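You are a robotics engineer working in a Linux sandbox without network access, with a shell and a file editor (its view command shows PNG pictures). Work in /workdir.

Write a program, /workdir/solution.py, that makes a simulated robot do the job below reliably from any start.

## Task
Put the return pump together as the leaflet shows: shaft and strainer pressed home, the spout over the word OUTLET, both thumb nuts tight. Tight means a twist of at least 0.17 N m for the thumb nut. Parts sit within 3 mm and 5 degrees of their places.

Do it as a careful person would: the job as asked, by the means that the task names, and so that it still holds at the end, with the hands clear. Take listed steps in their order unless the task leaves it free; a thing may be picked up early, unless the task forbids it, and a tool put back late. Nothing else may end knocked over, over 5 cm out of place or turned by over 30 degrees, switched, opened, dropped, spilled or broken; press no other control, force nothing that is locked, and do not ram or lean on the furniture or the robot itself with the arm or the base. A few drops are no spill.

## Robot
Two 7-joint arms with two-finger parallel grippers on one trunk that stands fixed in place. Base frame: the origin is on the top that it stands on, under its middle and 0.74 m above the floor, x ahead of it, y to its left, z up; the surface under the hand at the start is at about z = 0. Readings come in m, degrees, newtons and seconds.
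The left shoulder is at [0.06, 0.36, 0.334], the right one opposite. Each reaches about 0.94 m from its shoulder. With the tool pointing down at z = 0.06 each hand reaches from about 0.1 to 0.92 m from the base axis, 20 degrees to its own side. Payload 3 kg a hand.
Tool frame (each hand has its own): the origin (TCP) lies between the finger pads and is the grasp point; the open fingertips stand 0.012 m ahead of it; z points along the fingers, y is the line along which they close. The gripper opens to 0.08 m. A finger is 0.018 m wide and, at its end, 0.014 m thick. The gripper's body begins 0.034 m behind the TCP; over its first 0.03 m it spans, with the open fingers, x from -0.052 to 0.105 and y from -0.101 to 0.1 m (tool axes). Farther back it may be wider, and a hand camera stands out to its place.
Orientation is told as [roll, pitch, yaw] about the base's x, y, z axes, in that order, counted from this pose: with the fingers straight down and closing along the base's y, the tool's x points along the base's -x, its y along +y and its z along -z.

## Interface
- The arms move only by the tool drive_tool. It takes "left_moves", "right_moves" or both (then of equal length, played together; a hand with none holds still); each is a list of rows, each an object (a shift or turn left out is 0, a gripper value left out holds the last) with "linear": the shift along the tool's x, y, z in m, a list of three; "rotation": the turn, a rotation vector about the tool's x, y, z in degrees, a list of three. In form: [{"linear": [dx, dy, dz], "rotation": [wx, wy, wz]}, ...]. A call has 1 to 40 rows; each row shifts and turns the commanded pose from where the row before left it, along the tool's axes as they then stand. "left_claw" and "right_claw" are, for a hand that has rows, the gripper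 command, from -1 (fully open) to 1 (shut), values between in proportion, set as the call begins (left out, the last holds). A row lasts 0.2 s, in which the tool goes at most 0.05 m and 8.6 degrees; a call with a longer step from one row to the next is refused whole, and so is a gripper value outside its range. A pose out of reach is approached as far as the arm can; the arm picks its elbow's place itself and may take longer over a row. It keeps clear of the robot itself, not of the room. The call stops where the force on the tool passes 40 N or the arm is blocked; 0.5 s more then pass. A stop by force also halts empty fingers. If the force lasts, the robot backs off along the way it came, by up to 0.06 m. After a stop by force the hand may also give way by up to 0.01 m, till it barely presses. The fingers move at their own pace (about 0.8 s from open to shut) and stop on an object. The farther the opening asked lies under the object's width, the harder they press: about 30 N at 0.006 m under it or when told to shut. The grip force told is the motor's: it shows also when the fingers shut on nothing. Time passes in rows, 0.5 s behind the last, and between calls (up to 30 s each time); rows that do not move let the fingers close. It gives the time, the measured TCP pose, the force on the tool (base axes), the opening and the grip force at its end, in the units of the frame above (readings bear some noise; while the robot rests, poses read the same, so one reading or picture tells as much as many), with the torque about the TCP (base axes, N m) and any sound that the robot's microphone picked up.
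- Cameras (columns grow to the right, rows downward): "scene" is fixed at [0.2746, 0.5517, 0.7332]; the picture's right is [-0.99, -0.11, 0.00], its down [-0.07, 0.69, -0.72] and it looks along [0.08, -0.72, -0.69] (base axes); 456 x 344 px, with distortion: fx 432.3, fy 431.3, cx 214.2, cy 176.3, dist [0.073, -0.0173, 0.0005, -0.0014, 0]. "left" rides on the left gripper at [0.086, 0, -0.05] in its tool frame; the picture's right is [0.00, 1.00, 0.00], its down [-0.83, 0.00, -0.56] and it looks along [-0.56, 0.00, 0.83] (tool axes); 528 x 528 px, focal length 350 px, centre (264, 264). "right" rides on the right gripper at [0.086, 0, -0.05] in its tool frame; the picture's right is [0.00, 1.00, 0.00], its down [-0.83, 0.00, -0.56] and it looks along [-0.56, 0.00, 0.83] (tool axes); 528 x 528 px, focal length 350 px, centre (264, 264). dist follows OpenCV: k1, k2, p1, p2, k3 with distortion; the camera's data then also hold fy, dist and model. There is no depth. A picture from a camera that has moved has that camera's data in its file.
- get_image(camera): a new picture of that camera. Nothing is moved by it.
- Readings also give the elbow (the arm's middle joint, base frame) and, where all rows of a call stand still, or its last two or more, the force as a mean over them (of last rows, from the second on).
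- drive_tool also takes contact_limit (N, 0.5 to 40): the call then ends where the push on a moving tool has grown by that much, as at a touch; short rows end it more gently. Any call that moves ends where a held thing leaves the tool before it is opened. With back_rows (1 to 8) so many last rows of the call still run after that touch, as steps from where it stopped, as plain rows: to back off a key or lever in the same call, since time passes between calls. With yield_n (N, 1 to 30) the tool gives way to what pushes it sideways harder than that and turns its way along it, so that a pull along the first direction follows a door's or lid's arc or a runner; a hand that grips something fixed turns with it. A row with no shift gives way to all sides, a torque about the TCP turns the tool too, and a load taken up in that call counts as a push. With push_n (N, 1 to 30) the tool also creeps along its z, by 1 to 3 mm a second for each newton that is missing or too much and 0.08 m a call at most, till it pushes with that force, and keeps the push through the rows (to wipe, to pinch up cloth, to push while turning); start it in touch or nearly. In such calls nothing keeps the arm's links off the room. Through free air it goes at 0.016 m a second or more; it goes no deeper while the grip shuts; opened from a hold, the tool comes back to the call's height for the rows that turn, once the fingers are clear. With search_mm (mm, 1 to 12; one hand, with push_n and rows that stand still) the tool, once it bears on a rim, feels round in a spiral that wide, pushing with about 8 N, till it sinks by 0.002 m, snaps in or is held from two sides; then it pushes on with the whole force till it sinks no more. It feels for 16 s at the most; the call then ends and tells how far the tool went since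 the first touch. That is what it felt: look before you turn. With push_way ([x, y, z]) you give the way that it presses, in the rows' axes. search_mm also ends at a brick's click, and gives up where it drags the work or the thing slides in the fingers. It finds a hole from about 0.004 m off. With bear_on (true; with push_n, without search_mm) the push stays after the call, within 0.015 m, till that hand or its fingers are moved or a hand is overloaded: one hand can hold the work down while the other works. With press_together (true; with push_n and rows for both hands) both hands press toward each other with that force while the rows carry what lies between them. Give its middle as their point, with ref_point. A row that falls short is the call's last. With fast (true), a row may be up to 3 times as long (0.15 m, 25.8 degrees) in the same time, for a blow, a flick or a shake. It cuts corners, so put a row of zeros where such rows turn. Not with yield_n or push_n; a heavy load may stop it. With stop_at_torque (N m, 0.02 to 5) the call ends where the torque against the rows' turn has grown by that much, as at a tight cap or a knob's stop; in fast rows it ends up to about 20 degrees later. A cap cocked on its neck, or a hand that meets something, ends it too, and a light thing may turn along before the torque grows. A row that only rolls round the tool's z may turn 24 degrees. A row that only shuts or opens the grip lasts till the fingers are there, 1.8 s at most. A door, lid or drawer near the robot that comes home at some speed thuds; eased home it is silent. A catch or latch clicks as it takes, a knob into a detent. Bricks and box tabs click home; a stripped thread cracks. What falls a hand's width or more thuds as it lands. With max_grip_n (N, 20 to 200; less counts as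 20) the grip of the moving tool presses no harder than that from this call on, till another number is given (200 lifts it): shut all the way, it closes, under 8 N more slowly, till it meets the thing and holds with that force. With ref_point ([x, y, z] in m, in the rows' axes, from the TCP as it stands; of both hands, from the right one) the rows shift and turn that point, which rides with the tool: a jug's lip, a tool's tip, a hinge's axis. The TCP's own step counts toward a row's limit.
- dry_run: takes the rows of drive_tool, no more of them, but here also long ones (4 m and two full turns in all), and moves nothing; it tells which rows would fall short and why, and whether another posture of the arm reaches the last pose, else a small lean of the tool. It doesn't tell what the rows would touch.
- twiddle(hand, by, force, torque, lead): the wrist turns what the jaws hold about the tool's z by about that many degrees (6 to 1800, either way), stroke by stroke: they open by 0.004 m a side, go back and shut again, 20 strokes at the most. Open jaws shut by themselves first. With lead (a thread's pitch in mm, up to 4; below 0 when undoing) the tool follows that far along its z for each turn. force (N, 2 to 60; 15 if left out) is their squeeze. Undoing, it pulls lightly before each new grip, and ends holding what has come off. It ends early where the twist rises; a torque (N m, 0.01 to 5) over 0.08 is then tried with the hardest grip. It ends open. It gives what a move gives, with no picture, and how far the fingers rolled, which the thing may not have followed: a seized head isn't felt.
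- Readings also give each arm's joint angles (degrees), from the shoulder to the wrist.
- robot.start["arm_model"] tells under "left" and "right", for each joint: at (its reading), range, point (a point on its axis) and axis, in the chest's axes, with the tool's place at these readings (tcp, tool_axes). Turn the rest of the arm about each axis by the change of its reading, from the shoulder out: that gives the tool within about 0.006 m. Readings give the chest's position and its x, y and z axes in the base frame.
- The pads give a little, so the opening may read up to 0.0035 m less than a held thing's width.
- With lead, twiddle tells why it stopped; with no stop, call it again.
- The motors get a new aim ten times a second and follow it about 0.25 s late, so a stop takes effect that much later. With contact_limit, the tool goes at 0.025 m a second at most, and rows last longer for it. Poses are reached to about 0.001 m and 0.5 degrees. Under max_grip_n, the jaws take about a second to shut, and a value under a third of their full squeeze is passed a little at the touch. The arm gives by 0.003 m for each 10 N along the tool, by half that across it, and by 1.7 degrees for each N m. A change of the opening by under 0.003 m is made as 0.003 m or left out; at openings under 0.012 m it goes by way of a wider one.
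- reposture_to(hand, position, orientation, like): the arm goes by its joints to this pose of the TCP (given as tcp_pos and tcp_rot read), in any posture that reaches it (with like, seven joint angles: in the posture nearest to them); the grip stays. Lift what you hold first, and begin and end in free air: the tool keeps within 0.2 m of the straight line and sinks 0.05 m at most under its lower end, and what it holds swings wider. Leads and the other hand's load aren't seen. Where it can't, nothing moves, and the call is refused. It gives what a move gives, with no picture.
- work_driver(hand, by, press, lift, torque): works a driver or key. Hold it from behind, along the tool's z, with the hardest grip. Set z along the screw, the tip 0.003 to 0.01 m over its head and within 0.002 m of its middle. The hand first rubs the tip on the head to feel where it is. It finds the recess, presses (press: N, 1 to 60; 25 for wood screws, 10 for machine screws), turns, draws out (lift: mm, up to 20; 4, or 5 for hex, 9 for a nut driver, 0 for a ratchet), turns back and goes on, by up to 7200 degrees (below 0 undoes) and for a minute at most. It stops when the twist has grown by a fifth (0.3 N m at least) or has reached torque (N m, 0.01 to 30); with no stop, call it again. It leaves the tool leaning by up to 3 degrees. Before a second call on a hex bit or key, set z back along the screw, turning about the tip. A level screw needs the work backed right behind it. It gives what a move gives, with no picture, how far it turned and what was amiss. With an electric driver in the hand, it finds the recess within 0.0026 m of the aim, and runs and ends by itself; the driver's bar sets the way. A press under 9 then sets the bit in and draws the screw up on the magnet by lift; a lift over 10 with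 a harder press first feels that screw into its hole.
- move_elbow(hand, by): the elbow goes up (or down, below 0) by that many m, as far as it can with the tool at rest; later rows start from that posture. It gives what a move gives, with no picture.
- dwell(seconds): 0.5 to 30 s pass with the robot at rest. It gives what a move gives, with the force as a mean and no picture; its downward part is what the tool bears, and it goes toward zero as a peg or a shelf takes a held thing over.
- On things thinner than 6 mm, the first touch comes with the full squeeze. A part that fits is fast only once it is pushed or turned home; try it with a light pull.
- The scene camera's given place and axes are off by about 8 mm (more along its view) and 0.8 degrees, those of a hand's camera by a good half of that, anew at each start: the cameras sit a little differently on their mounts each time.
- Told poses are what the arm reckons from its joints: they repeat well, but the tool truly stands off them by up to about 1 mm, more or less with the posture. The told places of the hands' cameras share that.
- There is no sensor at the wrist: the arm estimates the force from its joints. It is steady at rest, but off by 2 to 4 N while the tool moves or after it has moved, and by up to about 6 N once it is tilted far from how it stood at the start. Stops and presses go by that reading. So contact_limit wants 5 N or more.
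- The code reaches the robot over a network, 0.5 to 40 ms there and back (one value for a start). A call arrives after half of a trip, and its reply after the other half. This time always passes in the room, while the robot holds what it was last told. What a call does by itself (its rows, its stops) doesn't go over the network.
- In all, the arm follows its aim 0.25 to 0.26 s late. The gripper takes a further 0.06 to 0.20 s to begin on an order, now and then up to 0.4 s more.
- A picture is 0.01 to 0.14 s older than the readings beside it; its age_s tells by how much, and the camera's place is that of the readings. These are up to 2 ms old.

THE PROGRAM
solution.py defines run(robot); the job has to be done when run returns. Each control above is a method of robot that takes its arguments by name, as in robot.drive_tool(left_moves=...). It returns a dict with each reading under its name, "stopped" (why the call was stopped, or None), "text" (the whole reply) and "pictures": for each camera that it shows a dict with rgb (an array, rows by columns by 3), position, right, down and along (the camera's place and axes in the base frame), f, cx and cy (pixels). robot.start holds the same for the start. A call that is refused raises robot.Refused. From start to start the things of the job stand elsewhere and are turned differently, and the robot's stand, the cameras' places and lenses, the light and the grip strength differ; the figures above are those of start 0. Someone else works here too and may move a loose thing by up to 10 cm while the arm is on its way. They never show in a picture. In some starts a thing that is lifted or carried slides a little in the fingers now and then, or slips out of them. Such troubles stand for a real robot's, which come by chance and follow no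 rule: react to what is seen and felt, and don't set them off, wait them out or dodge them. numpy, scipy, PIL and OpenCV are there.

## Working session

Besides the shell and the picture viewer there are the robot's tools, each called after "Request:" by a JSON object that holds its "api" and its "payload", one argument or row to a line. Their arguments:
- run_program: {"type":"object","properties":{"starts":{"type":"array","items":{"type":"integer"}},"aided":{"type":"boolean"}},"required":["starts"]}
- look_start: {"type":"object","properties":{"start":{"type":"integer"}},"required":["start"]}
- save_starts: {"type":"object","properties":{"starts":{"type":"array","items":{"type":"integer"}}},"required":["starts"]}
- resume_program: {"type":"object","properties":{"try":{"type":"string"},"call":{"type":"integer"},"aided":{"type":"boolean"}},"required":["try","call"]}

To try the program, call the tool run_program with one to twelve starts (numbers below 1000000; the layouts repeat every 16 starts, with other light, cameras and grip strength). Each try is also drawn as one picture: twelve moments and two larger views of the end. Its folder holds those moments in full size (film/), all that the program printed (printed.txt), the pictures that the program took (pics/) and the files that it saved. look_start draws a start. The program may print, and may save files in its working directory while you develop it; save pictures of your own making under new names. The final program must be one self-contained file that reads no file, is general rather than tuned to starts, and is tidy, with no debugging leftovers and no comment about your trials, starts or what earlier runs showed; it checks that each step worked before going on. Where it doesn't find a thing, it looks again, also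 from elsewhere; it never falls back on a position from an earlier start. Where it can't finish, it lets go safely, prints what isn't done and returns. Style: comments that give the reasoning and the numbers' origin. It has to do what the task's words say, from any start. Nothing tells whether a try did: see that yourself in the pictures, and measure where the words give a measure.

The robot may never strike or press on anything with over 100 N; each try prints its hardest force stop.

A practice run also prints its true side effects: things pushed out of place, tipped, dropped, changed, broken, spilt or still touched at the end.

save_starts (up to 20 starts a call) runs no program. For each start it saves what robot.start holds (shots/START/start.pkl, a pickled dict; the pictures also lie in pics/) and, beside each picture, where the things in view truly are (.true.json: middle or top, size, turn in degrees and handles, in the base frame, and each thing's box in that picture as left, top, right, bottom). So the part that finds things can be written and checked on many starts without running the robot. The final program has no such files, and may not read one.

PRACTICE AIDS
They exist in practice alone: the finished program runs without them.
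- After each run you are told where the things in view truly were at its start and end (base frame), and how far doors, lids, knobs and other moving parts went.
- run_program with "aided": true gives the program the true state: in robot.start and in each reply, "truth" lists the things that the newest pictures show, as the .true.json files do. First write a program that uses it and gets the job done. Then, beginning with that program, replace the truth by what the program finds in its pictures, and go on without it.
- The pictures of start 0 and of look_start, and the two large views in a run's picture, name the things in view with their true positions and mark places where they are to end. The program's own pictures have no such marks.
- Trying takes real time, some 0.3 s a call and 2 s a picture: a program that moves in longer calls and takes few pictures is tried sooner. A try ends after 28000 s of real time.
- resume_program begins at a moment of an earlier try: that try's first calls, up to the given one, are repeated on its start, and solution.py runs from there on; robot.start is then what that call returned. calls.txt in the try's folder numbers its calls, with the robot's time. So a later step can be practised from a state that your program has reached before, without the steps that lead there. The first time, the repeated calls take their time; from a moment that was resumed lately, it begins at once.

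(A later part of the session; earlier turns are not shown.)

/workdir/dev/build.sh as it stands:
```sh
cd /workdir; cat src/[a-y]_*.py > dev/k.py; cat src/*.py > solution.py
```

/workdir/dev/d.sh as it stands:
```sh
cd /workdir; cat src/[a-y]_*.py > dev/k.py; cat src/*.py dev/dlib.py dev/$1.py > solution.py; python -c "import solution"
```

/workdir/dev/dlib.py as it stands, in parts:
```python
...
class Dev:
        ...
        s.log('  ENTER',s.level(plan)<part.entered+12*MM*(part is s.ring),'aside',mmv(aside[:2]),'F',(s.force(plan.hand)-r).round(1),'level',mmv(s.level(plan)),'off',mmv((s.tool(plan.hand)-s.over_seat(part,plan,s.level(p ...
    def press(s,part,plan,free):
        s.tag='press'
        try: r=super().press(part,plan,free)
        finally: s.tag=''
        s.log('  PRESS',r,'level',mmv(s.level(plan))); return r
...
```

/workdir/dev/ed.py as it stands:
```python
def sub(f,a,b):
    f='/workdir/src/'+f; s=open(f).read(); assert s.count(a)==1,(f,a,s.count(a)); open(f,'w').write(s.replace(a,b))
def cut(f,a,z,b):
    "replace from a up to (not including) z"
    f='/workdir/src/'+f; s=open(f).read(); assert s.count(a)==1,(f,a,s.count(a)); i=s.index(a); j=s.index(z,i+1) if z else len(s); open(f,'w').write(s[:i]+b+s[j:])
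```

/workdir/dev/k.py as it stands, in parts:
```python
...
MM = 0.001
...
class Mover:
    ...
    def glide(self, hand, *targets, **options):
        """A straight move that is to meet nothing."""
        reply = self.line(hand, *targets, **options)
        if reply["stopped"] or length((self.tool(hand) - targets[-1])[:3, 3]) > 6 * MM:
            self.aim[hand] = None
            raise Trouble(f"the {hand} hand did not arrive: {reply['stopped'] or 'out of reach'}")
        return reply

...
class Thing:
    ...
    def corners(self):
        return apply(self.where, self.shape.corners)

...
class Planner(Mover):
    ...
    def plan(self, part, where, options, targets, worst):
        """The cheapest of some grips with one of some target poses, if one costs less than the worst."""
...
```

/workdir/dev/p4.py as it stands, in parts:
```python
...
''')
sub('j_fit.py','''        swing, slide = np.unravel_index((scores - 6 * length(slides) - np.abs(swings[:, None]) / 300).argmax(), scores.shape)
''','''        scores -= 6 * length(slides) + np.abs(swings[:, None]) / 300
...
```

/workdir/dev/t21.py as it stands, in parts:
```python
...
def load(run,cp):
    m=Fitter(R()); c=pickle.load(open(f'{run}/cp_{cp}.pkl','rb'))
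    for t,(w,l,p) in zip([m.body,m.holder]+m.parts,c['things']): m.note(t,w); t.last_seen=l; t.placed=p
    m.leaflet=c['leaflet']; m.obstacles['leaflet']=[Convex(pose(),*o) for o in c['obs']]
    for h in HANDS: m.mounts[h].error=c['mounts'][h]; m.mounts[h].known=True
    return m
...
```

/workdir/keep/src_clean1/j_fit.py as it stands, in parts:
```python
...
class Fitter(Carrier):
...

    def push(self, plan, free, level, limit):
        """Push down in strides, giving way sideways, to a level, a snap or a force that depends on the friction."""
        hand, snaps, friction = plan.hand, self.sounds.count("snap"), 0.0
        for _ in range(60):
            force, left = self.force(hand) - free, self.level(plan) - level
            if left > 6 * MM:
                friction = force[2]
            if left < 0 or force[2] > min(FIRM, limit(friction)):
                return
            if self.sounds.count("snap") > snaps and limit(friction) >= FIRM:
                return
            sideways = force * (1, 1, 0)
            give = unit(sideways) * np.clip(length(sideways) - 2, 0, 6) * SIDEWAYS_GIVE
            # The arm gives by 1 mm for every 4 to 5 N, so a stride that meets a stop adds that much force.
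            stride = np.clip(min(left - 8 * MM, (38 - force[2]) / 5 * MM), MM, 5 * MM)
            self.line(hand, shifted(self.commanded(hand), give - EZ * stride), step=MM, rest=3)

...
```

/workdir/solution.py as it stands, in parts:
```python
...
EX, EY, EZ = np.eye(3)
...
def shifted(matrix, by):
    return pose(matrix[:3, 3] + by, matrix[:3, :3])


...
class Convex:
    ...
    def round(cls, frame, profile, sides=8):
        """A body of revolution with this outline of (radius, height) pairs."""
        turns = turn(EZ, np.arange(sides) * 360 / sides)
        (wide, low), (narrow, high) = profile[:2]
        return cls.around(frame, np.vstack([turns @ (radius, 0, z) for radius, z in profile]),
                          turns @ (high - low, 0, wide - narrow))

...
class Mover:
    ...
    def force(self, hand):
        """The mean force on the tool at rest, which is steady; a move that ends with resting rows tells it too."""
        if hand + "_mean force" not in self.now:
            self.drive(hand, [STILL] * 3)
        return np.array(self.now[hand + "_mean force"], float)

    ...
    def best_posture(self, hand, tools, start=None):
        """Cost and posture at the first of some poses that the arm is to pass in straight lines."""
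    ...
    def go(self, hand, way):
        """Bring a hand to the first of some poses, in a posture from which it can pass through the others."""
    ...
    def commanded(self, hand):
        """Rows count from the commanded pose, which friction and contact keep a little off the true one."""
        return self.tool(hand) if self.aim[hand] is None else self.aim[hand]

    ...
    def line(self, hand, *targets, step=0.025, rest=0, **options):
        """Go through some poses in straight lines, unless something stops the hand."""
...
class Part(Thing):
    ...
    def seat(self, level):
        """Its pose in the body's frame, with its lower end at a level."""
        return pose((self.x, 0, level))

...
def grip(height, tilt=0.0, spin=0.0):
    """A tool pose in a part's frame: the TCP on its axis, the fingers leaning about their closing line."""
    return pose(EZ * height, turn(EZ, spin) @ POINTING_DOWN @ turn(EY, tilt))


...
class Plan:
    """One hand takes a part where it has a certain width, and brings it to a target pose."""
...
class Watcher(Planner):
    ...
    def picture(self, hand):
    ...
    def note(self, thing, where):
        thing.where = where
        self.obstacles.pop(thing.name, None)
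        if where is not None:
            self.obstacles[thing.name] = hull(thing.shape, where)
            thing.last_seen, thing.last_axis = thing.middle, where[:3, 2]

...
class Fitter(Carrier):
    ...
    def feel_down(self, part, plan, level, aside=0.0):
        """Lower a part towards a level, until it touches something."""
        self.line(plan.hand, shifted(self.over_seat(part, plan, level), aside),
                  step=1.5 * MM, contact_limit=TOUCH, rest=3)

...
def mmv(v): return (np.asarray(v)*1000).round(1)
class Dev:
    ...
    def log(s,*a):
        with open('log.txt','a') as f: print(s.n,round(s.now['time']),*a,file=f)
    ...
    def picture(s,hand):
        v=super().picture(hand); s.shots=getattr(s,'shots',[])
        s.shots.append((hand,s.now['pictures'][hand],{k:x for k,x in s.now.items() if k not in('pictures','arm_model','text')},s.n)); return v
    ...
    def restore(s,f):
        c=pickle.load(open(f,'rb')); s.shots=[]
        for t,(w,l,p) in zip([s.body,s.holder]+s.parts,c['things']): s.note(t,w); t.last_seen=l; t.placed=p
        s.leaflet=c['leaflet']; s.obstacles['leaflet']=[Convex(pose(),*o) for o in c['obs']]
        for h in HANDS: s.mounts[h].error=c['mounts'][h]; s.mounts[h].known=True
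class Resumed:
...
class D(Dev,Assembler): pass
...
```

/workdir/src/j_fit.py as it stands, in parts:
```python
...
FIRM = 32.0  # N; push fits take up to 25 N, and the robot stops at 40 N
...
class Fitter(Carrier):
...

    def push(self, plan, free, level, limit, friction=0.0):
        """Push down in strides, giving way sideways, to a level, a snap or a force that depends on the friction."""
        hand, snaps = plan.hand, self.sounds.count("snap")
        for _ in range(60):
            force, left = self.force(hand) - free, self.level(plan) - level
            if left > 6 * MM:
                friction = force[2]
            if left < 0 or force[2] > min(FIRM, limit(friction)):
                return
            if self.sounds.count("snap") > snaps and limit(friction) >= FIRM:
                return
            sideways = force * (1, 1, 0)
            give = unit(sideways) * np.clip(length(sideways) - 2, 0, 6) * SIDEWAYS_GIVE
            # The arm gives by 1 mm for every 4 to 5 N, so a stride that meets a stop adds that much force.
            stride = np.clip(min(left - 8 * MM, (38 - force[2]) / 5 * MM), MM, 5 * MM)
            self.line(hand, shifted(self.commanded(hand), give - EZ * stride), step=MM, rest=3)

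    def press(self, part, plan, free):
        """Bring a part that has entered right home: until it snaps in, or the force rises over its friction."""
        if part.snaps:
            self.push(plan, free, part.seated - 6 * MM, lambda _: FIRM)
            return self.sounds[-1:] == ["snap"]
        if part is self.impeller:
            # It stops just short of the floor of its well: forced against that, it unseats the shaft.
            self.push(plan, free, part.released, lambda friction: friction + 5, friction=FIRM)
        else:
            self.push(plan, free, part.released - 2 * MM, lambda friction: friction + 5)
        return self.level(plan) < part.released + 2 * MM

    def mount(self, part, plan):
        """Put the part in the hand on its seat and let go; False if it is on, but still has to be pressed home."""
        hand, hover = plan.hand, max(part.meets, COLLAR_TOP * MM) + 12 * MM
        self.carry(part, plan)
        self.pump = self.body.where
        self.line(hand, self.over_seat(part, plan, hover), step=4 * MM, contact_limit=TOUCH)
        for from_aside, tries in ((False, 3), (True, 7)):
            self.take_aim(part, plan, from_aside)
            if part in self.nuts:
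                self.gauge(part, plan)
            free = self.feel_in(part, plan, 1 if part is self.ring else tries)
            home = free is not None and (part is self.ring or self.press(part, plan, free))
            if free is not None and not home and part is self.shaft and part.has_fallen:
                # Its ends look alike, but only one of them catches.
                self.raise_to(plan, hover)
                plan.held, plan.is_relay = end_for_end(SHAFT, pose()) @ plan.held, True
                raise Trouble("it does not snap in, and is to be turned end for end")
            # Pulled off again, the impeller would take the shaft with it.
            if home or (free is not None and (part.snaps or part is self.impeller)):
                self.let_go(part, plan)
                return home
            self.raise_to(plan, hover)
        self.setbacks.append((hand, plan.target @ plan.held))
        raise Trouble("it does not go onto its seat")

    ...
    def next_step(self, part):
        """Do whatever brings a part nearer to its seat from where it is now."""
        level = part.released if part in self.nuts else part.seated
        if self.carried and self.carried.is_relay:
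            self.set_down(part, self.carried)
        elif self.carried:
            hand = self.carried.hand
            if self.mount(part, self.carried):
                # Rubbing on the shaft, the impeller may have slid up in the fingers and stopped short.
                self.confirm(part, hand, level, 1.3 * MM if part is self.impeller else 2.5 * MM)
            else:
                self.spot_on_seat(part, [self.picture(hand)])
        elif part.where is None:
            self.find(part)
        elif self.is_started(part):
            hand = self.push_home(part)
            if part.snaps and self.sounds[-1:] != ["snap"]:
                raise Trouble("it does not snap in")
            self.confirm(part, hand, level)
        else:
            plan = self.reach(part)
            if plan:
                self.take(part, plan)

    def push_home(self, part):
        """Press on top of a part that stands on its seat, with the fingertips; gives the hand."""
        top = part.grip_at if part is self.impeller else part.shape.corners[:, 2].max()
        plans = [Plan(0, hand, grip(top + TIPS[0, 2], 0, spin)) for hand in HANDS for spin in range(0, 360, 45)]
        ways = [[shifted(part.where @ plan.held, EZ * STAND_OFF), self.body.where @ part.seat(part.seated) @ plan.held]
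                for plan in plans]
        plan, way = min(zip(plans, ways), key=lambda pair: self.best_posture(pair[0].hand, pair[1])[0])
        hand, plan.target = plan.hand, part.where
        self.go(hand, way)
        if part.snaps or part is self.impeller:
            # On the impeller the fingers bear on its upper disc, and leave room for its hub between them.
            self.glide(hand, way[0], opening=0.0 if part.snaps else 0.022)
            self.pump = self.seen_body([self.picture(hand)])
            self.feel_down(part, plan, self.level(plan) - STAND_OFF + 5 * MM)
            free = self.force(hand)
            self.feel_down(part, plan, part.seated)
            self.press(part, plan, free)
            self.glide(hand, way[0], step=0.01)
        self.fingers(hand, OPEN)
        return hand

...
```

```bash
cd /workdir; cat runs/057_start35/log.txt | cut -c1-200
```

```text
3 353   onpump impeller 1 1.0 [ 0.   0.3 -0.3] est [288.6 180.   81.9] tilt 0.5 | true-est [ 1.4  0.  -2.9] tilt 1 z [0.045, 0.112] shot 0
10 360   onpump impeller 2 0.99 [ 0.4  0.6 -0.3] est [288.3 180.   79.8] tilt 0.9 | true-est [ 1.7  0.  -0.8] tilt 1 z [0.045, 0.112] shot 2
15 374     !  right [288.  180.6 123.1] F ('inst', [-1.9, -1.5, 0.1]) T 0.04 gap 0.0217 stopped in row 6 (right hand): the force on the tool changed by as much as was asked; the   
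16 375      press right [288.  180.5 123.2] F [-1.85, -1.46, -0.01] T 0.05 gap 0.0217   
17 377      press right [288.1 180.6 123.1] F [-1.75, -1.69, 2.28] T 0.07 gap 0.0217   
18 378      press right [288.1 180.8 123.1] F [-2.26, -2.68, 4.19] T 0.04 gap 0.022   
19 379      press right [288.2 181.  123. ] F [-2.74, -3.15, 6.58] T -0.03 gap 0.022   
19 379   PRESS False level 48.6
22 383   onpump impeller 1 0.96 [-0.  -0.5  3.6] est [287.4 180.2  78.7] tilt 0.5 | true-est [ 2.6 -0.2  0.3] tilt 1 z [0.045, 0.112] shot 4
25 385   onpump impeller 2 0.94 [0.  0.4 4.3] est [288.1 180.2  79.5] tilt 0.8 | true-est [ 1.9 -0.2 -0.5] tilt 1 z [0.045, 0.112] shot 5
28 388   onpump impeller 3 0.95 [0.  0.6 4.3] est [288.2 180.2  79.5] tilt 0.9 | true-est [ 1.8 -0.2 -0.5] tilt 1 z [0.045, 0.112] shot 6
28 388 TROUBLE impeller it does not show on its seat ['confirm']
31 391   onpump impeller 1 0.99 [-0.  -0.   0.2] est [287.7 180.1  78.4] tilt 0.5 | true-est [ 2.3 -0.1  0.6] tilt 1 z [0.045, 0.112] shot 7
37 396   onpump impeller 2 0.99 [ 0.2  0.5 -0.3] est [288.3 180.1  79.8] tilt 0.6 | true-est [ 1.7 -0.1 -0.8] tilt 1 z [0.045, 0.112] shot 9
43 411     !  right [288.4 180.5 123. ] F ('inst', [-2.3, -1.7, 1.4]) T 0.04 gap 0.0217 stopped in row 5 (right hand): the force on the tool changed by as much as was asked; the   
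44 412      press right [288.3 180.4 123. ] F [-2.28, -1.62, 1.15] T 0.05 gap 0.0217   
45 414      press right [288.4 180.5 123. ] F [-2.39, -1.99, 3.22] T 0.05 gap 0.0217   
46 415      press right [288.1 180.4 122.9] F [-1.18, -1.43, 4.85] T 0.07 gap 0.0217   
47 417      press right [288.4 180.7 122.9] F [-2.24, -2.08, 7.31] T 0.13 gap 0.0217   
48 418      press right [288.3 180.3 122.9] F [-1.53, -0.37, 9.07] T 0.12 gap 0.0217   
49 419      press right [288.5 180.9 122.8] F [-2.47, -3.68, 10.73] T -0.02 gap 0.022   
50 421      press right [288.5 180.6 122.8] F [-2.08, -2.84, 12.09] T -0.03 gap 0.022   
51 422      press right [288.5 180.8 122.8] F [-1.67, -3.53, 14.56] T -0.08 gap 0.022   
52 423      press right [288.6 180.8 122.7] F [-2.02, -3.54, 16.51] T -0.08 gap 0.022   
53 425      press right [288.7 180.9 122.5] F [-2.29, -4.1, 18.26] T -0.07 gap 0.022   
54 426      press right [288.6 181.  122. ] F [-2.97, -4.74, 20.4] T -0.09 gap 0.022   
55 427      press right [288.7 181.1 121.7] F [-3.26, -5.26, 21.21] T -0.09 gap 0.022   
56 429      press right [289.  181.3 120.7] F [-2.81, -6.25, 22.55] T -0.05 gap 0.0223   
57 430      press right [288.8 181.2 120.6] F [-1.2, -5.4, 21.97] T -0.06 gap 0.0223   
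58 432      press right [288.8 181.1 119.5] F [-1.61, -5.16, 21.72] T -0.03 gap 0.0223   
59 434      press right [289.  180.8 118.4] F [-2.46, -2.5, 21.84] T 0.12 gap 0.0223   
60 435      press right [288.6 181.1 117.2] F [-1.97, -3.14, 22.65] T -0.02 gap 0.0223   
60 435   PRESS True level 42.8
63 439   onpump impeller 1 0.97 [-0.4  0.2 -1. ] est [288.3 180.4  74.2] tilt 0.1 | true-est [ 1.7 -0.4 -1.2] tilt 0 z [0.04, 0.106] shot 11
63 439 CHECKPOINT 1 cpu 8
63 439 sounds []
64 439 [{'name': 'impeller', 'centre': [0.29, 0.18, 0.073], 'size': [0.038, 0.036, 0.066], 'yaw': -162.0, 'tilt': 0, 'foot_top_z': [0.04, 0.106]}, {'name': 'ceramic shaft', 'centre': [0.29, 0.18, 0.07
```

```bash
cd /workdir; python - <<'E'
import json,glob
f=glob.glob('shots/0/pics/*scene*.true.json')+glob.glob('shots/0/*.true.json'); print(f)
d=json.load(open(f[0])); print(json.dumps(d)[:1500])
E
grep -h -o "onpump impeller.*z \[[0-9., ]*\]" runs/0[2-5]*/log.txt | sed 's/.*z \[/[/' | sort | uniq -c | sort -k2 | head -20
```

```text
['shots/0/pics/000_scene.true.json']
{"time_s": 0.0, "things": [{"name": "impeller", "centre": [0.296, 0.044, 0.033], "size": [0.038, 0.036, 0.066], "yaw": -42.0, "tilt": 0, "foot_top_z": [0.0, 0.066], "box": [224, 239, 245, 272]}, {"name": "orange seal ring", "centre": [0.145, 0.077, 0.021], "size": [0.057, 0.057, 0.004], "yaw": -74.0, "tilt": 0, "foot_top_z": [0.019, 0.023], "box": [299, 269, 330, 296]}, {"name": "blue pump cover", "centre": [0.142, -0.193, 0.021], "size": [0.114, 0.09, 0.042], "yaw": 61.0, "tilt": 0, "foot_top_z": [0.0, 0.042], "box": [288, 174, 327, 207]}, {"name": "ceramic shaft", "centre": [0.119, 0.166, 0.051], "size": [0.006, 0.006, 0.082], "yaw": -74.0, "tilt": 0, "foot_top_z": [0.01, 0.092], "box": [332, 305, 343, 329]}, {"name": "thumb nut",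 "centre": [0.285, -0.353, 0.013], "size": [0.025, 0.025, 0.036], "yaw": 62.0, "tilt": 90, "foot_top_z": [0.0, 0.025], "box": [243, 131, 256, 144]}, {"name": "thumb nut", "centre": [0.237, -0.427, 0.013], "size": [0.025, 0.025, 0.036], "yaw": 158.0, "tilt": 90, "foot_top_z": [0.0, 0.025], "box": [260, 116, 275, 126]}, {"name": "intake strainer", "centre": [0.447, -0.345, 0.018], "size": [0.036, 0.036, 0.044], "yaw": 138.0, "tilt": 90, "foot_top_z": [0.0, 0.036], "box": [177, 126, 197, 145]}, {"name": "leaflet", "centre": [0.577, -0.037, 0.133], "size": [0.42, 0.193, 0.265], "yaw": -106.0, "tilt": 0, "foot_top_z": [0.0, 0.265], "box": [-33, 64, 187, 327]}]}
     13 [0.0, 0.066]
      2 [0.04, 0.106]
      1 [0.04, 0.107]
     11 [0.041, 0.107]
      6 [0.041, 0.108]
     16 [0.042, 0.108]
      5 [0.042, 0.109]
      1 [0.043, 0.109]
      2 [0.043, 0.11]
      3 [0.044, 0.111]
     62 [0.045, 0.112]
      1 [0.093, 0.163]
```

View /workdir/start0/pics/000_scene.png

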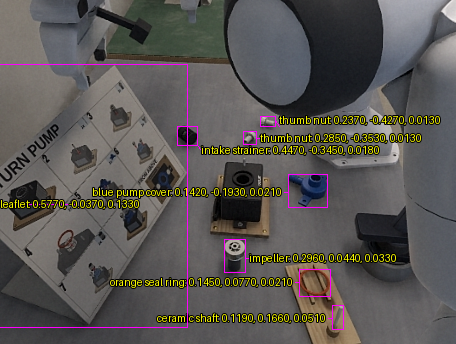

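```bash
cd /workdir; for f in runs/04[3-9]*/log.txt runs/05[0-5]*/log.txt; do awk -v f=$f '/PLAN impeller/{p=1} p&&/ press /{a=b;b=c;c=$0} p&&/PRESS/{split(c,x,"F"); split(a,y,"F"); pl=$NF; fl=x[2]; fa=y[2]} p&&/onpump impeller/{z=$0; sub(/.*z \[/,"",z); sub(/\].*/,"",z); gsub(/ T.*/,"",fl); gsub(/ T.*/,"",fa); print z, "lvl",pl,fa,fl, substr(f,6,11); exit}' $f; done | sort | head -50
```

```text
-0.006, 0.039 lvl    044_start2/
-0.006, 0.039 lvl    048_start1/
-0.006, 0.039 lvl    048_start4/
-0.01, 0.052 lvl    048_start8/
-0.012, 0.044 lvl    045_start10
-0.012, 0.044 lvl    048_start3/
-0.012, 0.044 lvl    048_start6/
-0.014, 0.046 lvl    043_start14
-0.014, 0.046 lvl    053_start24
0.0, 0.066 lvl    044_start13
0.0, 0.066 lvl    044_start15
0.0, 0.066 lvl    045_start0/
0.0, 0.066 lvl    045_start2/
0.0, 0.066 lvl    045_start5/
0.0, 0.066 lvl    048_start12
0.0, 0.066 lvl    055_start28
0.0, 0.066 lvl 40.9  [1.21, -0.62, 0.04]  [1.12, -0.73, 2.37] 043_start4/
0.041, 0.107 lvl 40.9  [-0.17, 1.22, 15.2]  [-0.28, 1.02, 16.53] 043_start0/
0.041, 0.107 lvl 41.4  [-2.02, -0.9, 10.08]  [-2.3, -2.9, 15.35] 043_start8/
0.041, 0.107 lvl 41.5  [-1.23, -0.43, 17.26]  [-1.58, -1.62, 21.42] 043_start2/
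0.041, 0.107 lvl 41.5  [-1.46, -1.75, 17.98]  [-2.16, -3.23, 24.22] 043_start10
0.041, 0.107 lvl 41.6  [-2.14, -1.95, 9.83]  [-2.16, -1.93, 9.51] 044_start7/
0.041, 0.107 lvl 41.8  [-0.67, -0.4, 14.27]  [-2.79, -1.2, 16.88] 053_start19
0.041, 0.107 lvl 42.3  [-2.62, -1.51, 13.49]  [-1.37, -1.74, 13.11] 055_start29
0.041, 0.108 lvl 40.9  [-0.5, -2.23, 21.97]  [-0.12, -1.53, 22.33] 043_start12
0.041, 0.108 lvl 41.4  [-3.21, 0.48, 17.05]  [-1.67, 2.63, 17.42] 055_start31
0.041, 0.108 lvl 42.2  [0.41, 0.82, 9.32]  [0.37, 1.8, 8.81] 055_start27
0.042, 0.108 lvl 41.7  [-0.4, 2.68, 12.11]  [-1.43, 5.38, 18.04] 043_start11
0.042, 0.108 lvl 41.7  [-1.95, 1.62, 15.29]  [-2.31, 1.88, 15.0] 044_start9/
0.042, 0.108 lvl 41.9  [0.05, -0.41, 11.52]  [-0.02, -0.24, 11.53] 044_start3/
0.042, 0.108 lvl 42.2  [-0.77, 0.4, 13.71]  [-1.12, 0.83, 12.98] 044_start14
0.042, 0.108 lvl 42.2  [2.81, -0.6, 18.05]  [1.32, -0.33, 18.27] 055_start32
0.042, 0.108 lvl 42.3  [-1.55, 0.36, 10.17]  [-2.19, 0.27, 9.39] 055_start33
0.042, 0.108 lvl 42.3  [-1.74, -2.4, 15.78]  [-3.15, -3.03, 15.67] 055_start37
0.042, 0.108 lvl 42.5  [0.67, 3.66, 12.21]  [0.17, 3.93, 12.5] 053_start20
0.042, 0.108 lvl 42.6  [1.34, -0.25, 9.39]  [1.06, 0.73, 8.25] 053_start23
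0.042, 0.108 lvl 42.7  [-3.51, 1.33, 12.6]  [-3.23, 3.19, 12.61] 044_start6/
0.042, 0.109 lvl 42.6  [-1.59, 2.14, 14.31]  [-2.08, 3.1, 15.59] 055_start36
0.042, 0.109 lvl 42.7  [-0.86, -0.34, 9.82]  [0.02, -0.84, 10.48] 055_start34
0.042, 0.109 lvl 42.8  [-0.15, -0.17, 9.97]  [-0.49, -0.85, 10.21] 053_start21
0.043, 0.11 lvl 42.6  [-4.04, -0.18, 20.13]  [-3.24, -0.22, 18.2] 055_start26
0.044, 0.111 lvl 42.1  [0.97, 2.67, 21.18]  [-0.07, 0.73, 22.67] 055_start30
0.045, 0.112 lvl 41.6  [-3.37, -2.97, 22.61]  [-2.66, -2.69, 21.5] 055_start35
```

```bash
cd /workdir/dev; python - <<'E'
from ed import *
cut('j_fit.py','''    def press(self, part, plan, free):''','''    def mount(''','''    def press(self, part, plan, free, friction=0.0):
        """Bring a part that has entered right home: until it snaps in, or the force rises over its friction."""
        if part.snaps:
            self.push(plan, free, part.seated - 6 * MM, lambda _: FIRM)
            return self.sounds[-1:] == ["snap"]
        # The impeller stops just short of the floor of its well: forced against that, it unseats the shaft.
        level = part.released - 2 * MM * (part is not self.impeller)
        self.push(plan, free, level, lambda rubbing: max(rubbing, friction) + 5)
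        return self.level(plan) < part.released + 2 * MM

''')
sub('j_fit.py','''    def push(self, plan, free, level, limit, friction=0.0):''','''    def push(self, plan, free, level, limit):''')
sub('j_fit.py','''        hand, snaps = plan.hand, self.sounds.count("snap")
''','''        hand, snaps, friction = plan.hand, self.sounds.count("snap"), 0.0
''')
sub('j_fit.py','''        top = part.grip_at if part is self.impeller else part.shape.corners[:, 2].max()
''','''        top = part.shape.corners[:, 2].max() - MM * (part is self.impeller)  # its disc is felt 1 mm under its hub
''')
sub('j_fit.py','''            self.press(part, plan, free)
            self.glide(hand, way[0], step=0.01)''','''            self.press(part, plan, free, friction=FIRM)  # the way left is too short to measure the friction
            self.glide(hand, way[0], step=0.01)''')
sub('j_fit.py','1.3 * MM if part is self.impeller','1.0 * MM if part is self.impeller')
E
sed -i 's/def press(s,part,plan,free):/def press(s,part,plan,free,friction=0.0):/; s/r=super().press(part,plan,free)/r=super().press(part,plan,free,friction)/' dlib.py; sh d.sh x12
```

```text
(no output)
```

Request:
{"api": "resume_program", "payload": {
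  "try": "055_start35",
  "call": 214,
  "aided": true
}}

```text
start 35: the program ran to its end; ended at 399 s after 34 calls; force stops 0; side effects: none; picture: runs/058_start35/film.png
truly, at the start (base frame, m): impeller middle [0.294, 0.348, 0.033], turned -131.0 degrees; blue pump cover middle [0.294, -0.034, 0.021], turned 11.0 degrees; thumb nut middle [0.369, -0.19, 0.013], turned 103.0 degrees; thumb nut middle [0.27, -0.142, 0.013], turned 19.0 degrees; intake strainer middle [0.191, -0.249, 0.018], turned 74.0 degrees
truly, at the end (base frame, m): impeller middle [0.29, 0.18, 0.075], turned -161.0 degrees; blue pump cover middle [0.294, -0.034, 0.021], turned 11.0 degrees; ceramic shaft middle [0.29, 0.18, 0.071], turned 141.0 degrees; thumb nut middle [0.27, -0.142, 0.013], turned 19.0 degrees; intake strainer middle [0.191, -0.249, 0.018], turned 74.0 degrees; leaflet middle [0.512, 0.311, 0.133], turned -85.0 degrees; pump parts holder middle [0.168, 0.503, 0.014], turned -116.0 degrees
```

```bash
cd /workdir; tail -8 runs/058_start35/log.txt | cut -c1-200; sh dev/d.sh x5
```

```text
28 392      press right [288.4 181.1 120.8] F [-2.68, -4.02, 22.83] T 0.03 gap 0.0223   
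29 394      press right [288.3 181.  119.7] F [-2.52, -4.84, 23.49] T -0.05 gap 0.0223   
30 396      press right [288.4 181.1 118.6] F [-2.68, -4.6, 22.61] T -0.06 gap 0.0223   
30 396   PRESS True level 42.2
33 399   onpump impeller 1 0.94 [-0.4  0.2  0.1] est [288.1 180.4  75.3] tilt 0.2 | true-est [ 1.9 -0.4 -0.3] tilt 0 z [0.041, 0.108] shot 4
33 399 CHECKPOINT 1 cpu 3
33 399 sounds []
34 399 [{'name': 'impeller', 'centre': [0.29, 0.18, 0.075], 'size': [0.038, 0.036, 0.066], 'yaw': -161.0, 'tilt': 0, 'foot_top_z': [0.041, 0.108]}, {'name': 'ceramic shaft', 'centre': [0.29, 0.18, 0.0
```

Request:
{"api": "run_program", "payload": {
  "starts": [38,39,40,41,42,43,44,45,46,47,51,52],
  "aided": true
}}

```text
start 38: the program ran to its end; ended at 1502 s after 1036 calls; force stops 0; side effects: none; picture: runs/059_start38/film.png
truly, at the start (base frame, m): impeller middle [0.341, 0.344, 0.033], turned 67.0 degrees; orange seal ring middle [0.109, 0.509, 0.021], turned -74.0 degrees; blue pump cover middle [0.215, -0.058, 0.021], turned 116.0 degrees; ceramic shaft middle [0.084, 0.599, 0.051], turned -74.0 degrees; thumb nut middle [0.368, 0.276, 0.013], turned 126.0 degrees; thumb nut middle [0.339, 0.104, 0.013], turned -36.0 degrees; intake strainer middle [0.109, -0.053, 0.018], turned 175.0 degrees; leaflet middle [0.552, 0.276, 0.133], turned -92.0 degrees; pump parts holder middle [0.099, 0.543, 0.014], turned -74.0 degrees
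truly, at the end (base frame, m): blue pump cover middle [0.224, 0.23, 0.109], turned -90.0 degrees; thumb nut middle [0.24, 0.184, 0.111], turned -121.0 degrees; thumb nut middle [0.24, 0.276, 0.111], turned 36.0 degrees; intake strainer middle [0.241, 0.23, 0.138], turned -41.0 degrees; leaflet middle [0.552, 0.276, 0.133], turned -92.0 degrees; pump parts holder middle [0.1, 0.543, 0.014], turned -75.0 degrees
cover: the right hand did not arrive: stopped in row 5 (right hand): the held thing left the tool; the commanded pose is now the measured one
done

start 39: the program ran to its end; ended at 1454 s after 966 calls; force stops 0; side effects: none; picture: runs/059_start39/film.png
truly, at the start (base frame, m): impeller middle [0.28, 0.238, 0.033], turned 44.0 degrees; orange seal ring middle [0.373, 0.315, 0.021], turned -104.0 degrees; blue pump cover middle [0.19, -0.033, 0.021], turned -95.0 degrees; ceramic shaft middle [0.396, 0.405, 0.051], turned -104.0 degrees; thumb nut middle [0.25, -0.134, 0.013], turned 48.0 degrees; thumb nut middle [0.162, 0.083, 0.013], turned 65.0 degrees; intake strainer middle [0.28, -0.051, 0.018], turned -111.0 degrees; leaflet middle [0.518, 0.004, 0.133], turned -73.0 degrees; pump parts holder middle [0.382, 0.349, 0.014], turned -104.0 degrees
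truly, at the end (base frame, m): orange seal ring middle [0.29, 0.079, 0.086], turned -149.0 degrees; blue pump cover middle [0.274, 0.079, 0.109], turned -90.0 degrees; thumb nut middle [0.29, 0.126, 0.111], turned 44.0 degrees; thumb nut middle [0.29, 0.034, 0.111], turned -136.0 degrees; intake strainer middle [0.29, 0.079, 0.138], turned -104.0 degrees; leaflet middle [0.518, 0.004, 0.133], turned -73.0 degrees; pump parts holder middle [0.382, 0.349, 0.014], turned -104.0 degrees
impeller: the fingers did not get hold of it
done

start 40: the program ran to its end; ended at 1275 s after 848 calls; force stops 0; side effects: none; picture: runs/059_start40/film.png
truly, at the start (base frame, m): impeller middle [0.072, 0.196, 0.033], turned -87.0 degrees; orange seal ring middle [0.184, 0.201, 0.021], turned -75.0 degrees; blue pump cover middle [0.342, -0.436, 0.021], turned -163.0 degrees; ceramic shaft middle [0.161, 0.291, 0.051], turned -75.0 degrees; thumb nut middle [0.158, -0.215, 0.013], turned 54.0 degrees; thumb nut middle [0.355, -0.187, 0.013], turned 105.0 degrees; intake strainer middle [0.338, -0.129, 0.018], turned -6.0 degrees; leaflet middle [0.553, -0.038, 0.133], turned -70.0 degrees
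truly, at the end (base frame, m): blue pump cover middle [0.274, -0.02, 0.109], turned -90.0 degrees; thumb nut middle [0.29, -0.066, 0.111], turned -133.0 degrees; thumb nut middle [0.29, 0.026, 0.111], turned 49.0 degrees; intake strainer middle [0.29, -0.02, 0.138], turned -47.0 degrees; leaflet middle [0.553, -0.038, 0.133], turned -70.0 degrees; pump parts holder middle [0.175, 0.234, 0.014], turned -75.0 degrees
done

start 41: the program ran to its end; ended at 1231 s after 829 calls; force stops 0; side effects: none; picture: runs/059_start41/film.png
truly, at the start (base frame, m): impeller middle [0.118, -0.134, 0.033], turned 90.0 degrees; orange seal ring middle [0.166, 0.077, 0.021], turned -77.0 degrees; blue pump cover middle [0.287, -0.634, 0.021], turned -84.0 degrees; thumb nut middle [0.423, -0.126, 0.013], turned -90.0 degrees; thumb nut middle [0.24, -0.372, 0.013], turned -4.0 degrees; intake strainer middle [0.372, -0.494, 0.018], turned 12.0 degrees; leaflet middle [0.653, -0.169, 0.133], turned -100.0 degrees
truly, at the end (base frame, m): impeller middle [0.29, -0.22, 0.075], turned -178.0 degrees; blue pump cover middle [0.274, -0.22, 0.109], turned -90.0 degrees; ceramic shaft middle [0.29, -0.22, 0.071], turned -46.0 degrees; thumb nut middle [0.29, -0.266, 0.111], turned -169.0 degrees; thumb nut middle [0.29, -0.174, 0.111], turned 89.0 degrees; intake strainer middle [0.291, -0.22, 0.138], turned 29.0 degrees; leaflet middle [0.653, -0.169, 0.133], turned -100.0 degrees; pump parts holder middle [0.158, 0.111, 0.014], turned -77.0 degrees
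done

start 42: the program ran to its end; ended at 1172 s after 820 calls; force stops 0; side effects: none; picture: runs/059_start42/film.png
truly, at the start (base frame, m): impeller middle [0.13, 0.189, 0.033], turned -171.0 degrees; orange seal ring middle [0.268, 0.167, 0.021], turned -70.0 degrees; blue pump cover middle [0.362, -0.246, 0.021], turned 170.0 degrees; ceramic shaft middle [0.236, 0.254, 0.051], turned -70.0 degrees; thumb nut middle [0.235, -0.33, 0.013], turned 140.0 degrees; thumb nut middle [0.256, -0.389, 0.013], turned -138.0 degrees; intake strainer middle [0.237, -0.255, 0.018], turned 132.0 degrees; leaflet middle [0.563, 0.057, 0.133], turned -81.0 degrees
truly, at the end (base frame, m): blue pump cover middle [0.275, -0.02, 0.109], turned -90.0 degrees; thumb nut middle [0.29, 0.026, 0.111], turned 61.0 degrees; thumb nut middle [0.29, -0.066, 0.111], turned -138.0 degrees; intake strainer middle [0.291, -0.02, 0.138], turned 21.0 degrees; leaflet middle [0.563, 0.057, 0.133], turned -81.0 degrees; pump parts holder middle [0.256, 0.199, 0.014], turned -70.0 degrees
done

start 43: the program ran to its end; ended at 1296 s after 867 calls; force stops 0; side effects: none; picture: runs/059_start43/film.png
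truly, at the start (base frame, m): impeller middle [0.468, -0.223, 0.033], turned -6.0 degrees; orange seal ring middle [0.246, 0.218, 0.021], turned -79.0 degrees; blue pump cover middle [0.063, -0.153, 0.021], turned 85.0 degrees; ceramic shaft middle [0.228, 0.309, 0.051], turned -79.0 degrees; thumb nut middle [0.206, -0.078, 0.013], turned -158.0 degrees; thumb nut middle [0.265, -0.286, 0.013], turned -90.0 degrees; intake strainer middle [0.23, -0.519, 0.018], turned 178.0 degrees; leaflet middle [0.642, -0.2, 0.133], turned -94.0 degrees
truly, at the end (base frame, m): impeller middle [0.29, -0.12, 0.075], turned -12.0 degrees; orange seal ring middle [0.29, -0.119, 0.086], turned 3.0 degrees; blue pump cover middle [0.274, -0.12, 0.109], turned -90.0 degrees; ceramic shaft middle [0.29, -0.12, 0.071], turned -48.0 degrees; thumb nut middle [0.29, -0.074, 0.111], turned 87.0 degrees; thumb nut middle [0.29, -0.166, 0.111], turned -137.0 degrees; intake strainer middle [0.29, -0.12, 0.138], turned 41.0 degrees; leaflet middle [0.642, -0.2, 0.133], turned -94.0 degrees
done

start 44: the program ran to its end; ended at 1276 s after 901 calls; force stops 0; side effects: none; picture: runs/059_start44/film.png
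truly, at the start (base frame, m): impeller middle [0.121, 0.223, 0.033], turned 70.0 degrees; blue pump cover middle [0.236, -0.506, 0.021], turned -141.0 degrees; ceramic shaft middle [0.308, 0.265, 0.051], turned -124.0 degrees; thumb nut middle [0.176, 0.056, 0.013], turned 164.0 degrees; intake strainer middle [0.125, -0.114, 0.018], turned -16.0 degrees; leaflet middle [0.557, 0.056, 0.133], turned -111.0 degrees
truly, at the end (base frame, m): blue pump cover middle [0.274, -0.02, 0.109], turned -90.0 degrees; thumb nut middle [0.29, 0.026, 0.111], turned 99.0 degrees; thumb nut middle [0.29, -0.066, 0.111], turned -176.0 degrees; intake strainer middle [0.291, -0.02, 0.138], turned 17.0 degrees; leaflet middle [0.557, 0.056, 0.133], turned -111.0 degrees; pump parts holder middle [0.275, 0.217, 0.014], turned -124.0 degrees
impeller: it does not show on its seat
done

start 45: the program ran to its end; ended at 1596 s after 1044 calls; force stops 0; side effects: none; picture: runs/059_start45/film.png
truly, at the start (base frame, m): impeller middle [0.258, 0.355, 0.033], turned 124.0 degrees; orange seal ring middle [0.184, 0.492, 0.021], turned -129.0 degrees; blue pump cover middle [0.251, -0.29, 0.021], turned -99.0 degrees; ceramic shaft middle [0.242, 0.565, 0.051], turned -129.0 degrees; thumb nut middle [0.415, 0.064, 0.013], turned 104.0 degrees; thumb nut middle [0.097, 0.125, 0.013], turned 43.0 degrees; intake strainer middle [0.375, -0.112, 0.018], turned 34.0 degrees; leaflet middle [0.591, 0.268, 0.133], turned -97.0 degrees
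truly, at the end (base frame, m): orange seal ring middle [0.291, 0.181, 0.086], turned -148.0 degrees; blue pump cover middle [0.275, 0.18, 0.109], turned -90.0 degrees; thumb nut middle [0.29, 0.134, 0.111], turned 153.0 degrees; thumb nut middle [0.29, 0.226, 0.111], turned 77.0 degrees; intake strainer middle [0.291, 0.18, 0.138], turned -29.0 degrees; leaflet middle [0.591, 0.268, 0.133], turned -97.0 degrees; pump parts holder middle [0.206, 0.52, 0.014], turned -129.0 degrees
impeller: it does not show on its seat
seal ring: no clear way for the right arm
second thumb nut: the left hand did not arrive: stopped in row 5 (left hand): the held thing left the tool; the commanded pose is now the measured one
done

start 46: the program ran to its end; ended at 1450 s after 992 calls; force stops 0; side effects: none; picture: runs/059_start46/film.png
truly, at the start (base frame, m): impeller middle [0.215, -0.104, 0.033], turned -82.0 degrees; blue pump cover middle [0.394, -0.188, 0.021], turned 44.0 degrees; thumb nut middle [0.397, -0.052, 0.013], turned -42.0 degrees; thumb nut middle [0.131, -0.233, 0.013], turned -83.0 degrees; intake strainer middle [0.266, -0.349, 0.018], turned -121.0 degrees; leaflet middle [0.608, -0.14, 0.133], turned -92.0 degrees
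truly, at the end (base frame, m): blue pump cover middle [0.274, -0.021, 0.109], turned -90.0 degrees; thumb nut middle [0.29, -0.066, 0.111], turned -122.0 degrees; thumb nut middle [0.29, 0.026, 0.111], turned -33.0 degrees; intake strainer middle [0.29, -0.021, 0.138], turned 26.0 degrees; leaflet middle [0.608, -0.14, 0.133], turned -92.0 degrees
first thumb nut: the left hand did not arrive: stopped in row 5 (left hand): the held thing left the tool; the commanded pose is now the measured one
strainer: the right hand did not arrive: stopped in row 8 (right hand): the held thing left the tool; the commanded pose is now the measured one
done

start 47: the program ran to its end; ended at 1339 s after 883 calls; force stops 0; side effects: none; picture: runs/059_start47/film.png
truly, at the start (base frame, m): impeller middle [0.108, 0.229, 0.033], turned 89.0 degrees; orange seal ring middle [0.33, 0.409, 0.021], turned -111.0 degrees; blue pump cover middle [0.408, 0.198, 0.021], turned -141.0 degrees; ceramic shaft middle [0.363, 0.496, 0.051], turned -111.0 degrees; thumb nut middle [0.25, -0.091, 0.013], turned 24.0 degrees; thumb nut middle [0.142, 0.134, 0.013], turned 65.0 degrees; leaflet middle [0.65, 0.101, 0.133], turned -101.0 degrees; pump parts holder middle [0.342, 0.442, 0.014], turned -111.0 degrees
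truly, at the end (base frame, m): orange seal ring middle [0.29, 0.08, 0.086], turned -140.0 degrees; blue pump cover middle [0.275, 0.08, 0.109], turned -90.0 degrees; thumb nut middle [0.29, 0.126, 0.111], turned 78.0 degrees; thumb nut middle [0.29, 0.034, 0.111], turned -143.0 degrees; intake strainer middle [0.291, 0.08, 0.138], turned -30.0 degrees; leaflet middle [0.65, 0.101, 0.133], turned -101.0 degrees; pump parts holder middle [0.344, 0.444, 0.014], turned -111.0 degrees
cover: the right hand did not arrive: stopped in row 9 (right hand): the held thing left the tool; the commanded pose is now the measured one
second thumb nut: the right hand did not arrive: stopped in row 6 (right hand): the held thing left the tool; the commanded pose is now the measured one
done

start 51: the program ran to its end; ended at 1706 s after 1090 calls; force stops 0; side effects: none; picture: runs/059_start51/film.png
truly, at the start (base frame, m): impeller middle [0.294, 0.348, 0.033], turned -131.0 degrees; orange seal ring middle [0.153, 0.472, 0.021], turned -116.0 degrees; blue pump cover middle [0.294, -0.034, 0.021], turned 11.0 degrees; ceramic shaft middle [0.194, 0.555, 0.051], turned -116.0 degrees; thumb nut middle [0.369, -0.19, 0.013], turned 103.0 degrees; thumb nut middle [0.27, -0.142, 0.013], turned 19.0 degrees; pump parts holder middle [0.168, 0.503, 0.014], turned -116.0 degrees
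truly, at the end (base frame, m): orange seal ring middle [0.29, 0.181, 0.086], turned -146.0 degrees; blue pump cover middle [0.275, 0.18, 0.109], turned -90.0 degrees; thumb nut middle [0.29, 0.226, 0.111], turned 79.0 degrees; thumb nut middle [0.29, 0.134, 0.111], turned -32.0 degrees; intake strainer middle [0.291, 0.18, 0.138], turned 70.0 degrees; leaflet middle [0.512, 0.311, 0.133], turned -85.0 degrees; pump parts holder middle [0.168, 0.504, 0.014], turned -116.0 degrees
first thumb nut: the right hand did not arrive: stopped in row 7 (right hand): the held thing left the tool; the commanded pose is now the measured one
second thumb nut: the left hand did not arrive: stopped in row 4 (left hand): the held thing left the tool; the commanded pose is now the measured one
strainer: the left hand did not arrive: stopped in row 7 (left hand): the held thing left the tool; the commanded pose is now the measured one
done

start 52: the program ran to its end; ended at 1323 s after 856 calls; force stops 0; side effects: none; picture: runs/059_start52/film.png
truly, at the start (base frame, m): impeller middle [0.221, 0.069, 0.033], turned -158.0 degrees; orange seal ring middle [0.128, 0.135, 0.021], turned -83.0 degrees; blue pump cover middle [0.144, -0.094, 0.021], turned 12.0 degrees; thumb nut middle [0.203, -0.211, 0.013], turned 101.0 degrees; thumb nut middle [0.216, -0.279, 0.013], turned 35.0 degrees; intake strainer middle [0.35, -0.423, 0.018], turned 14.0 degrees; leaflet middle [0.65, -0.04, 0.133], turned -82.0 degrees
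truly, at the end (base frame, m): impeller middle [0.29, -0.12, 0.076], turned 110.0 degrees; blue pump cover middle [0.274, -0.121, 0.109], turned -90.0 degrees; ceramic shaft middle [0.29, -0.12, 0.071], turned -30.0 degrees; thumb nut middle [0.29, -0.166, 0.111], turned -101.0 degrees; thumb nut middle [0.29, -0.074, 0.111], turned 87.0 degrees; intake strainer middle [0.291, -0.121, 0.138], turned -29.0 degrees; leaflet middle [0.65, -0.04, 0.133], turned -82.0 degrees; pump parts holder middle [0.124, 0.17, 0.014], turned -83.0 degrees
done
```

```bash
cd /workdir/dev; cp ../solution.py ../keep/dev059.py; sh build.sh; cp ../solution.py ../keep/clean2.py; cat > x13.py <<'E'
def run(robot):
    m=D(Resumed(robot)); m.restore('/workdir/runs/055_start35/cp_0.pkl')
    p=m.impeller; m.note(p,m.body.where@p.seat(0.046)); hand='right'
    plans=[Plan(0,hand,grip(0.064+0.012,0,spin)) for spin in range(0,360,45)]
    ways=[[shifted(p.where@pl.held,EZ*0.06),p.where@pl.held] for pl in plans]
    plan,way=min(zip(plans,ways),key=lambda pr:m.best_posture(hand,pr[1])[0]); plan.target=p.where
    m.go(hand,way); m.glide(hand,way[0],opening=0.022); m.pump=m.body.where
    m.feel_down(p,plan,0.052); free=m.force(hand); m.feel_down(p,plan,0.042)
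    for k in range(40):
        m.line(hand,shifted(m.commanded(hand),-EZ*MM),step=MM,rest=3); F=m.force(hand)-free
        if F[2]>15: m.picture(hand)
        m.log('level',mmv(m.level(plan)),F.round(1),m.sounds,[(t['centre'][2],t['foot_top_z']) for t in m.true if 'imp' in t['name'] or 'shaft' in t['name']])
        if F[2]>33 or m.level(plan)<0.03: break
    m.glide(hand,way[0],step=0.003); m.picture(hand)
    m.log(m.sounds,[(t['centre'][2],t['foot_top_z']) for t in m.true if 'imp' in t['name'] or 'shaft' in t['name']])
E
sh d.sh x13
```

```text
(no output)
```

Request:
{"api": "resume_program", "payload": {
  "try": "055_start35",
  "call": 214,
  "aided": true
}}

```text
start 35: the program ran to its end; ended at 400 s after 45 calls; force stops 0; side effects: none; picture: runs/060_start35/film.png
truly, at the start (base frame, m): impeller middle [0.294, 0.348, 0.033], turned -131.0 degrees; blue pump cover middle [0.294, -0.034, 0.021], turned 11.0 degrees; thumb nut middle [0.369, -0.19, 0.013], turned 103.0 degrees; thumb nut middle [0.27, -0.142, 0.013], turned 19.0 degrees; intake strainer middle [0.191, -0.249, 0.018], turned 74.0 degrees
truly, at the end (base frame, m): impeller middle [0.29, 0.18, 0.073], turned -160.0 degrees; orange seal ring middle [0.153, 0.472, 0.021], turned -116.0 degrees; blue pump cover middle [0.294, -0.034, 0.021], turned 11.0 degrees; ceramic shaft middle [0.29, 0.18, 0.071], turned 143.0 degrees; thumb nut middle [0.27, -0.142, 0.013], turned 19.0 degrees; intake strainer middle [0.191, -0.249, 0.018], turned 74.0 degrees; leaflet middle [0.512, 0.311, 0.133], turned -85.0 degrees; pump parts holder middle [0.168, 0.503, 0.014], turned -116.0 degrees
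```

```bash
cd /workdir; cat runs/060_start35/log.txt | cut -c1-200
```

```text
4 362     !  right [288.2 180.4 123.5] F ('inst', [-1.4, -0.5, 2.5]) T -0.02 gap 0.022 stopped in row 7 (right hand): the force on the tool changed by as much as was asked; the   
5 364 level 47.0 [-1.4  0.1  2.1] [] []
6 365 level 47.0 [-1.8 -0.8  4.4] [] []
7 366 level 47.0 [-0.9 -0.3  6.5] [] []
8 368 level 46.9 [-2.2 -1.6  7.8] [] []
9 369 level 46.8 [-1.9 -0.1  9.2] [] []
10 370 level 46.4 [-1.9 -2.3 11.5] [] []
11 372 level 46.3 [-2.6 -2.5 13.4] [] []
13 373 level 46.3 [-3.1 -3.1 15.2] [] [(0.079, [0.045, 0.112]), (0.071, [0.03, 0.112])]
15 374 level 46.3 [-3.1 -3.2 15.5] [] [(0.079, [0.045, 0.112]), (0.071, [0.03, 0.112])]
17 376 level 45.9 [-2.5 -4.  18.9] [] [(0.078, [0.045, 0.112]), (0.071, [0.03, 0.112])]
19 377 level 46.0 [-3.5 -5.3 19.4] [] [(0.078, [0.045, 0.112]), (0.071, [0.03, 0.112])]
21 379 level 45.0 [-2.1 -4.6 19.6] [] [(0.077, [0.044, 0.111]), (0.071, [0.03, 0.112])]
23 380 level 43.9 [-2.6 -6.2 20.2] [] [(0.076, [0.043, 0.11]), (0.071, [0.03, 0.112])]
25 382 level 43.0 [-1.6 -3.5 19.8] [] [(0.075, [0.042, 0.109]), (0.071, [0.03, 0.112])]
27 383 level 41.9 [-2.  -3.4 20.2] [] [(0.074, [0.041, 0.107]), (0.071, [0.03, 0.112])]
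29 384 level 40.8 [-2.  -3.9 20.2] [] [(0.073, [0.04, 0.106]), (0.071, [0.03, 0.112])]
30 386     !  right [288.8 182.2 117.3] F [-3.06, -5.15, 23.93] T -0.01 gap 0.022  pop 
31 386 level 40.9 [-2.8 -4.4 21.6] ['pop'] [(0.073, [0.04, 0.107]), (0.071, [0.03, 0.112])]
33 387 level 40.9 [-2.2 -4.3 23.7] ['pop'] [(0.073, [0.04, 0.107]), (0.071, [0.03, 0.112])]
35 389 level 40.9 [-2.7 -4.4 25.6] ['pop'] [(0.073, [0.04, 0.107]), (0.071, [0.03, 0.112])]
37 390 level 40.9 [-3.1 -5.1 27.7] ['pop'] [(0.073, [0.04, 0.107]), (0.071, [0.03, 0.112])]
39 391 level 40.8 [-3.6 -6.2 29.9] ['pop'] [(0.073, [0.04, 0.107]), (0.071, [0.03, 0.112])]
41 393 level 40.8 [-4.  -7.1 32.1] ['pop'] [(0.073, [0.04, 0.107]), (0.071, [0.03, 0.112])]
43 394 level 40.8 [-4.5 -8.1 34.3] ['pop'] [(0.073, [0.04, 0.107]), (0.071, [0.03, 0.112])]
44 400     !  right [288.  179.3 181.7] F ('inst', [-1.4, -1.8, -0.4]) T 0.02 gap 0.022  snap 
45 400 ['pop', 'snap'] [(0.073, [0.04, 0.106]), (0.071, [0.03, 0.112])]
```

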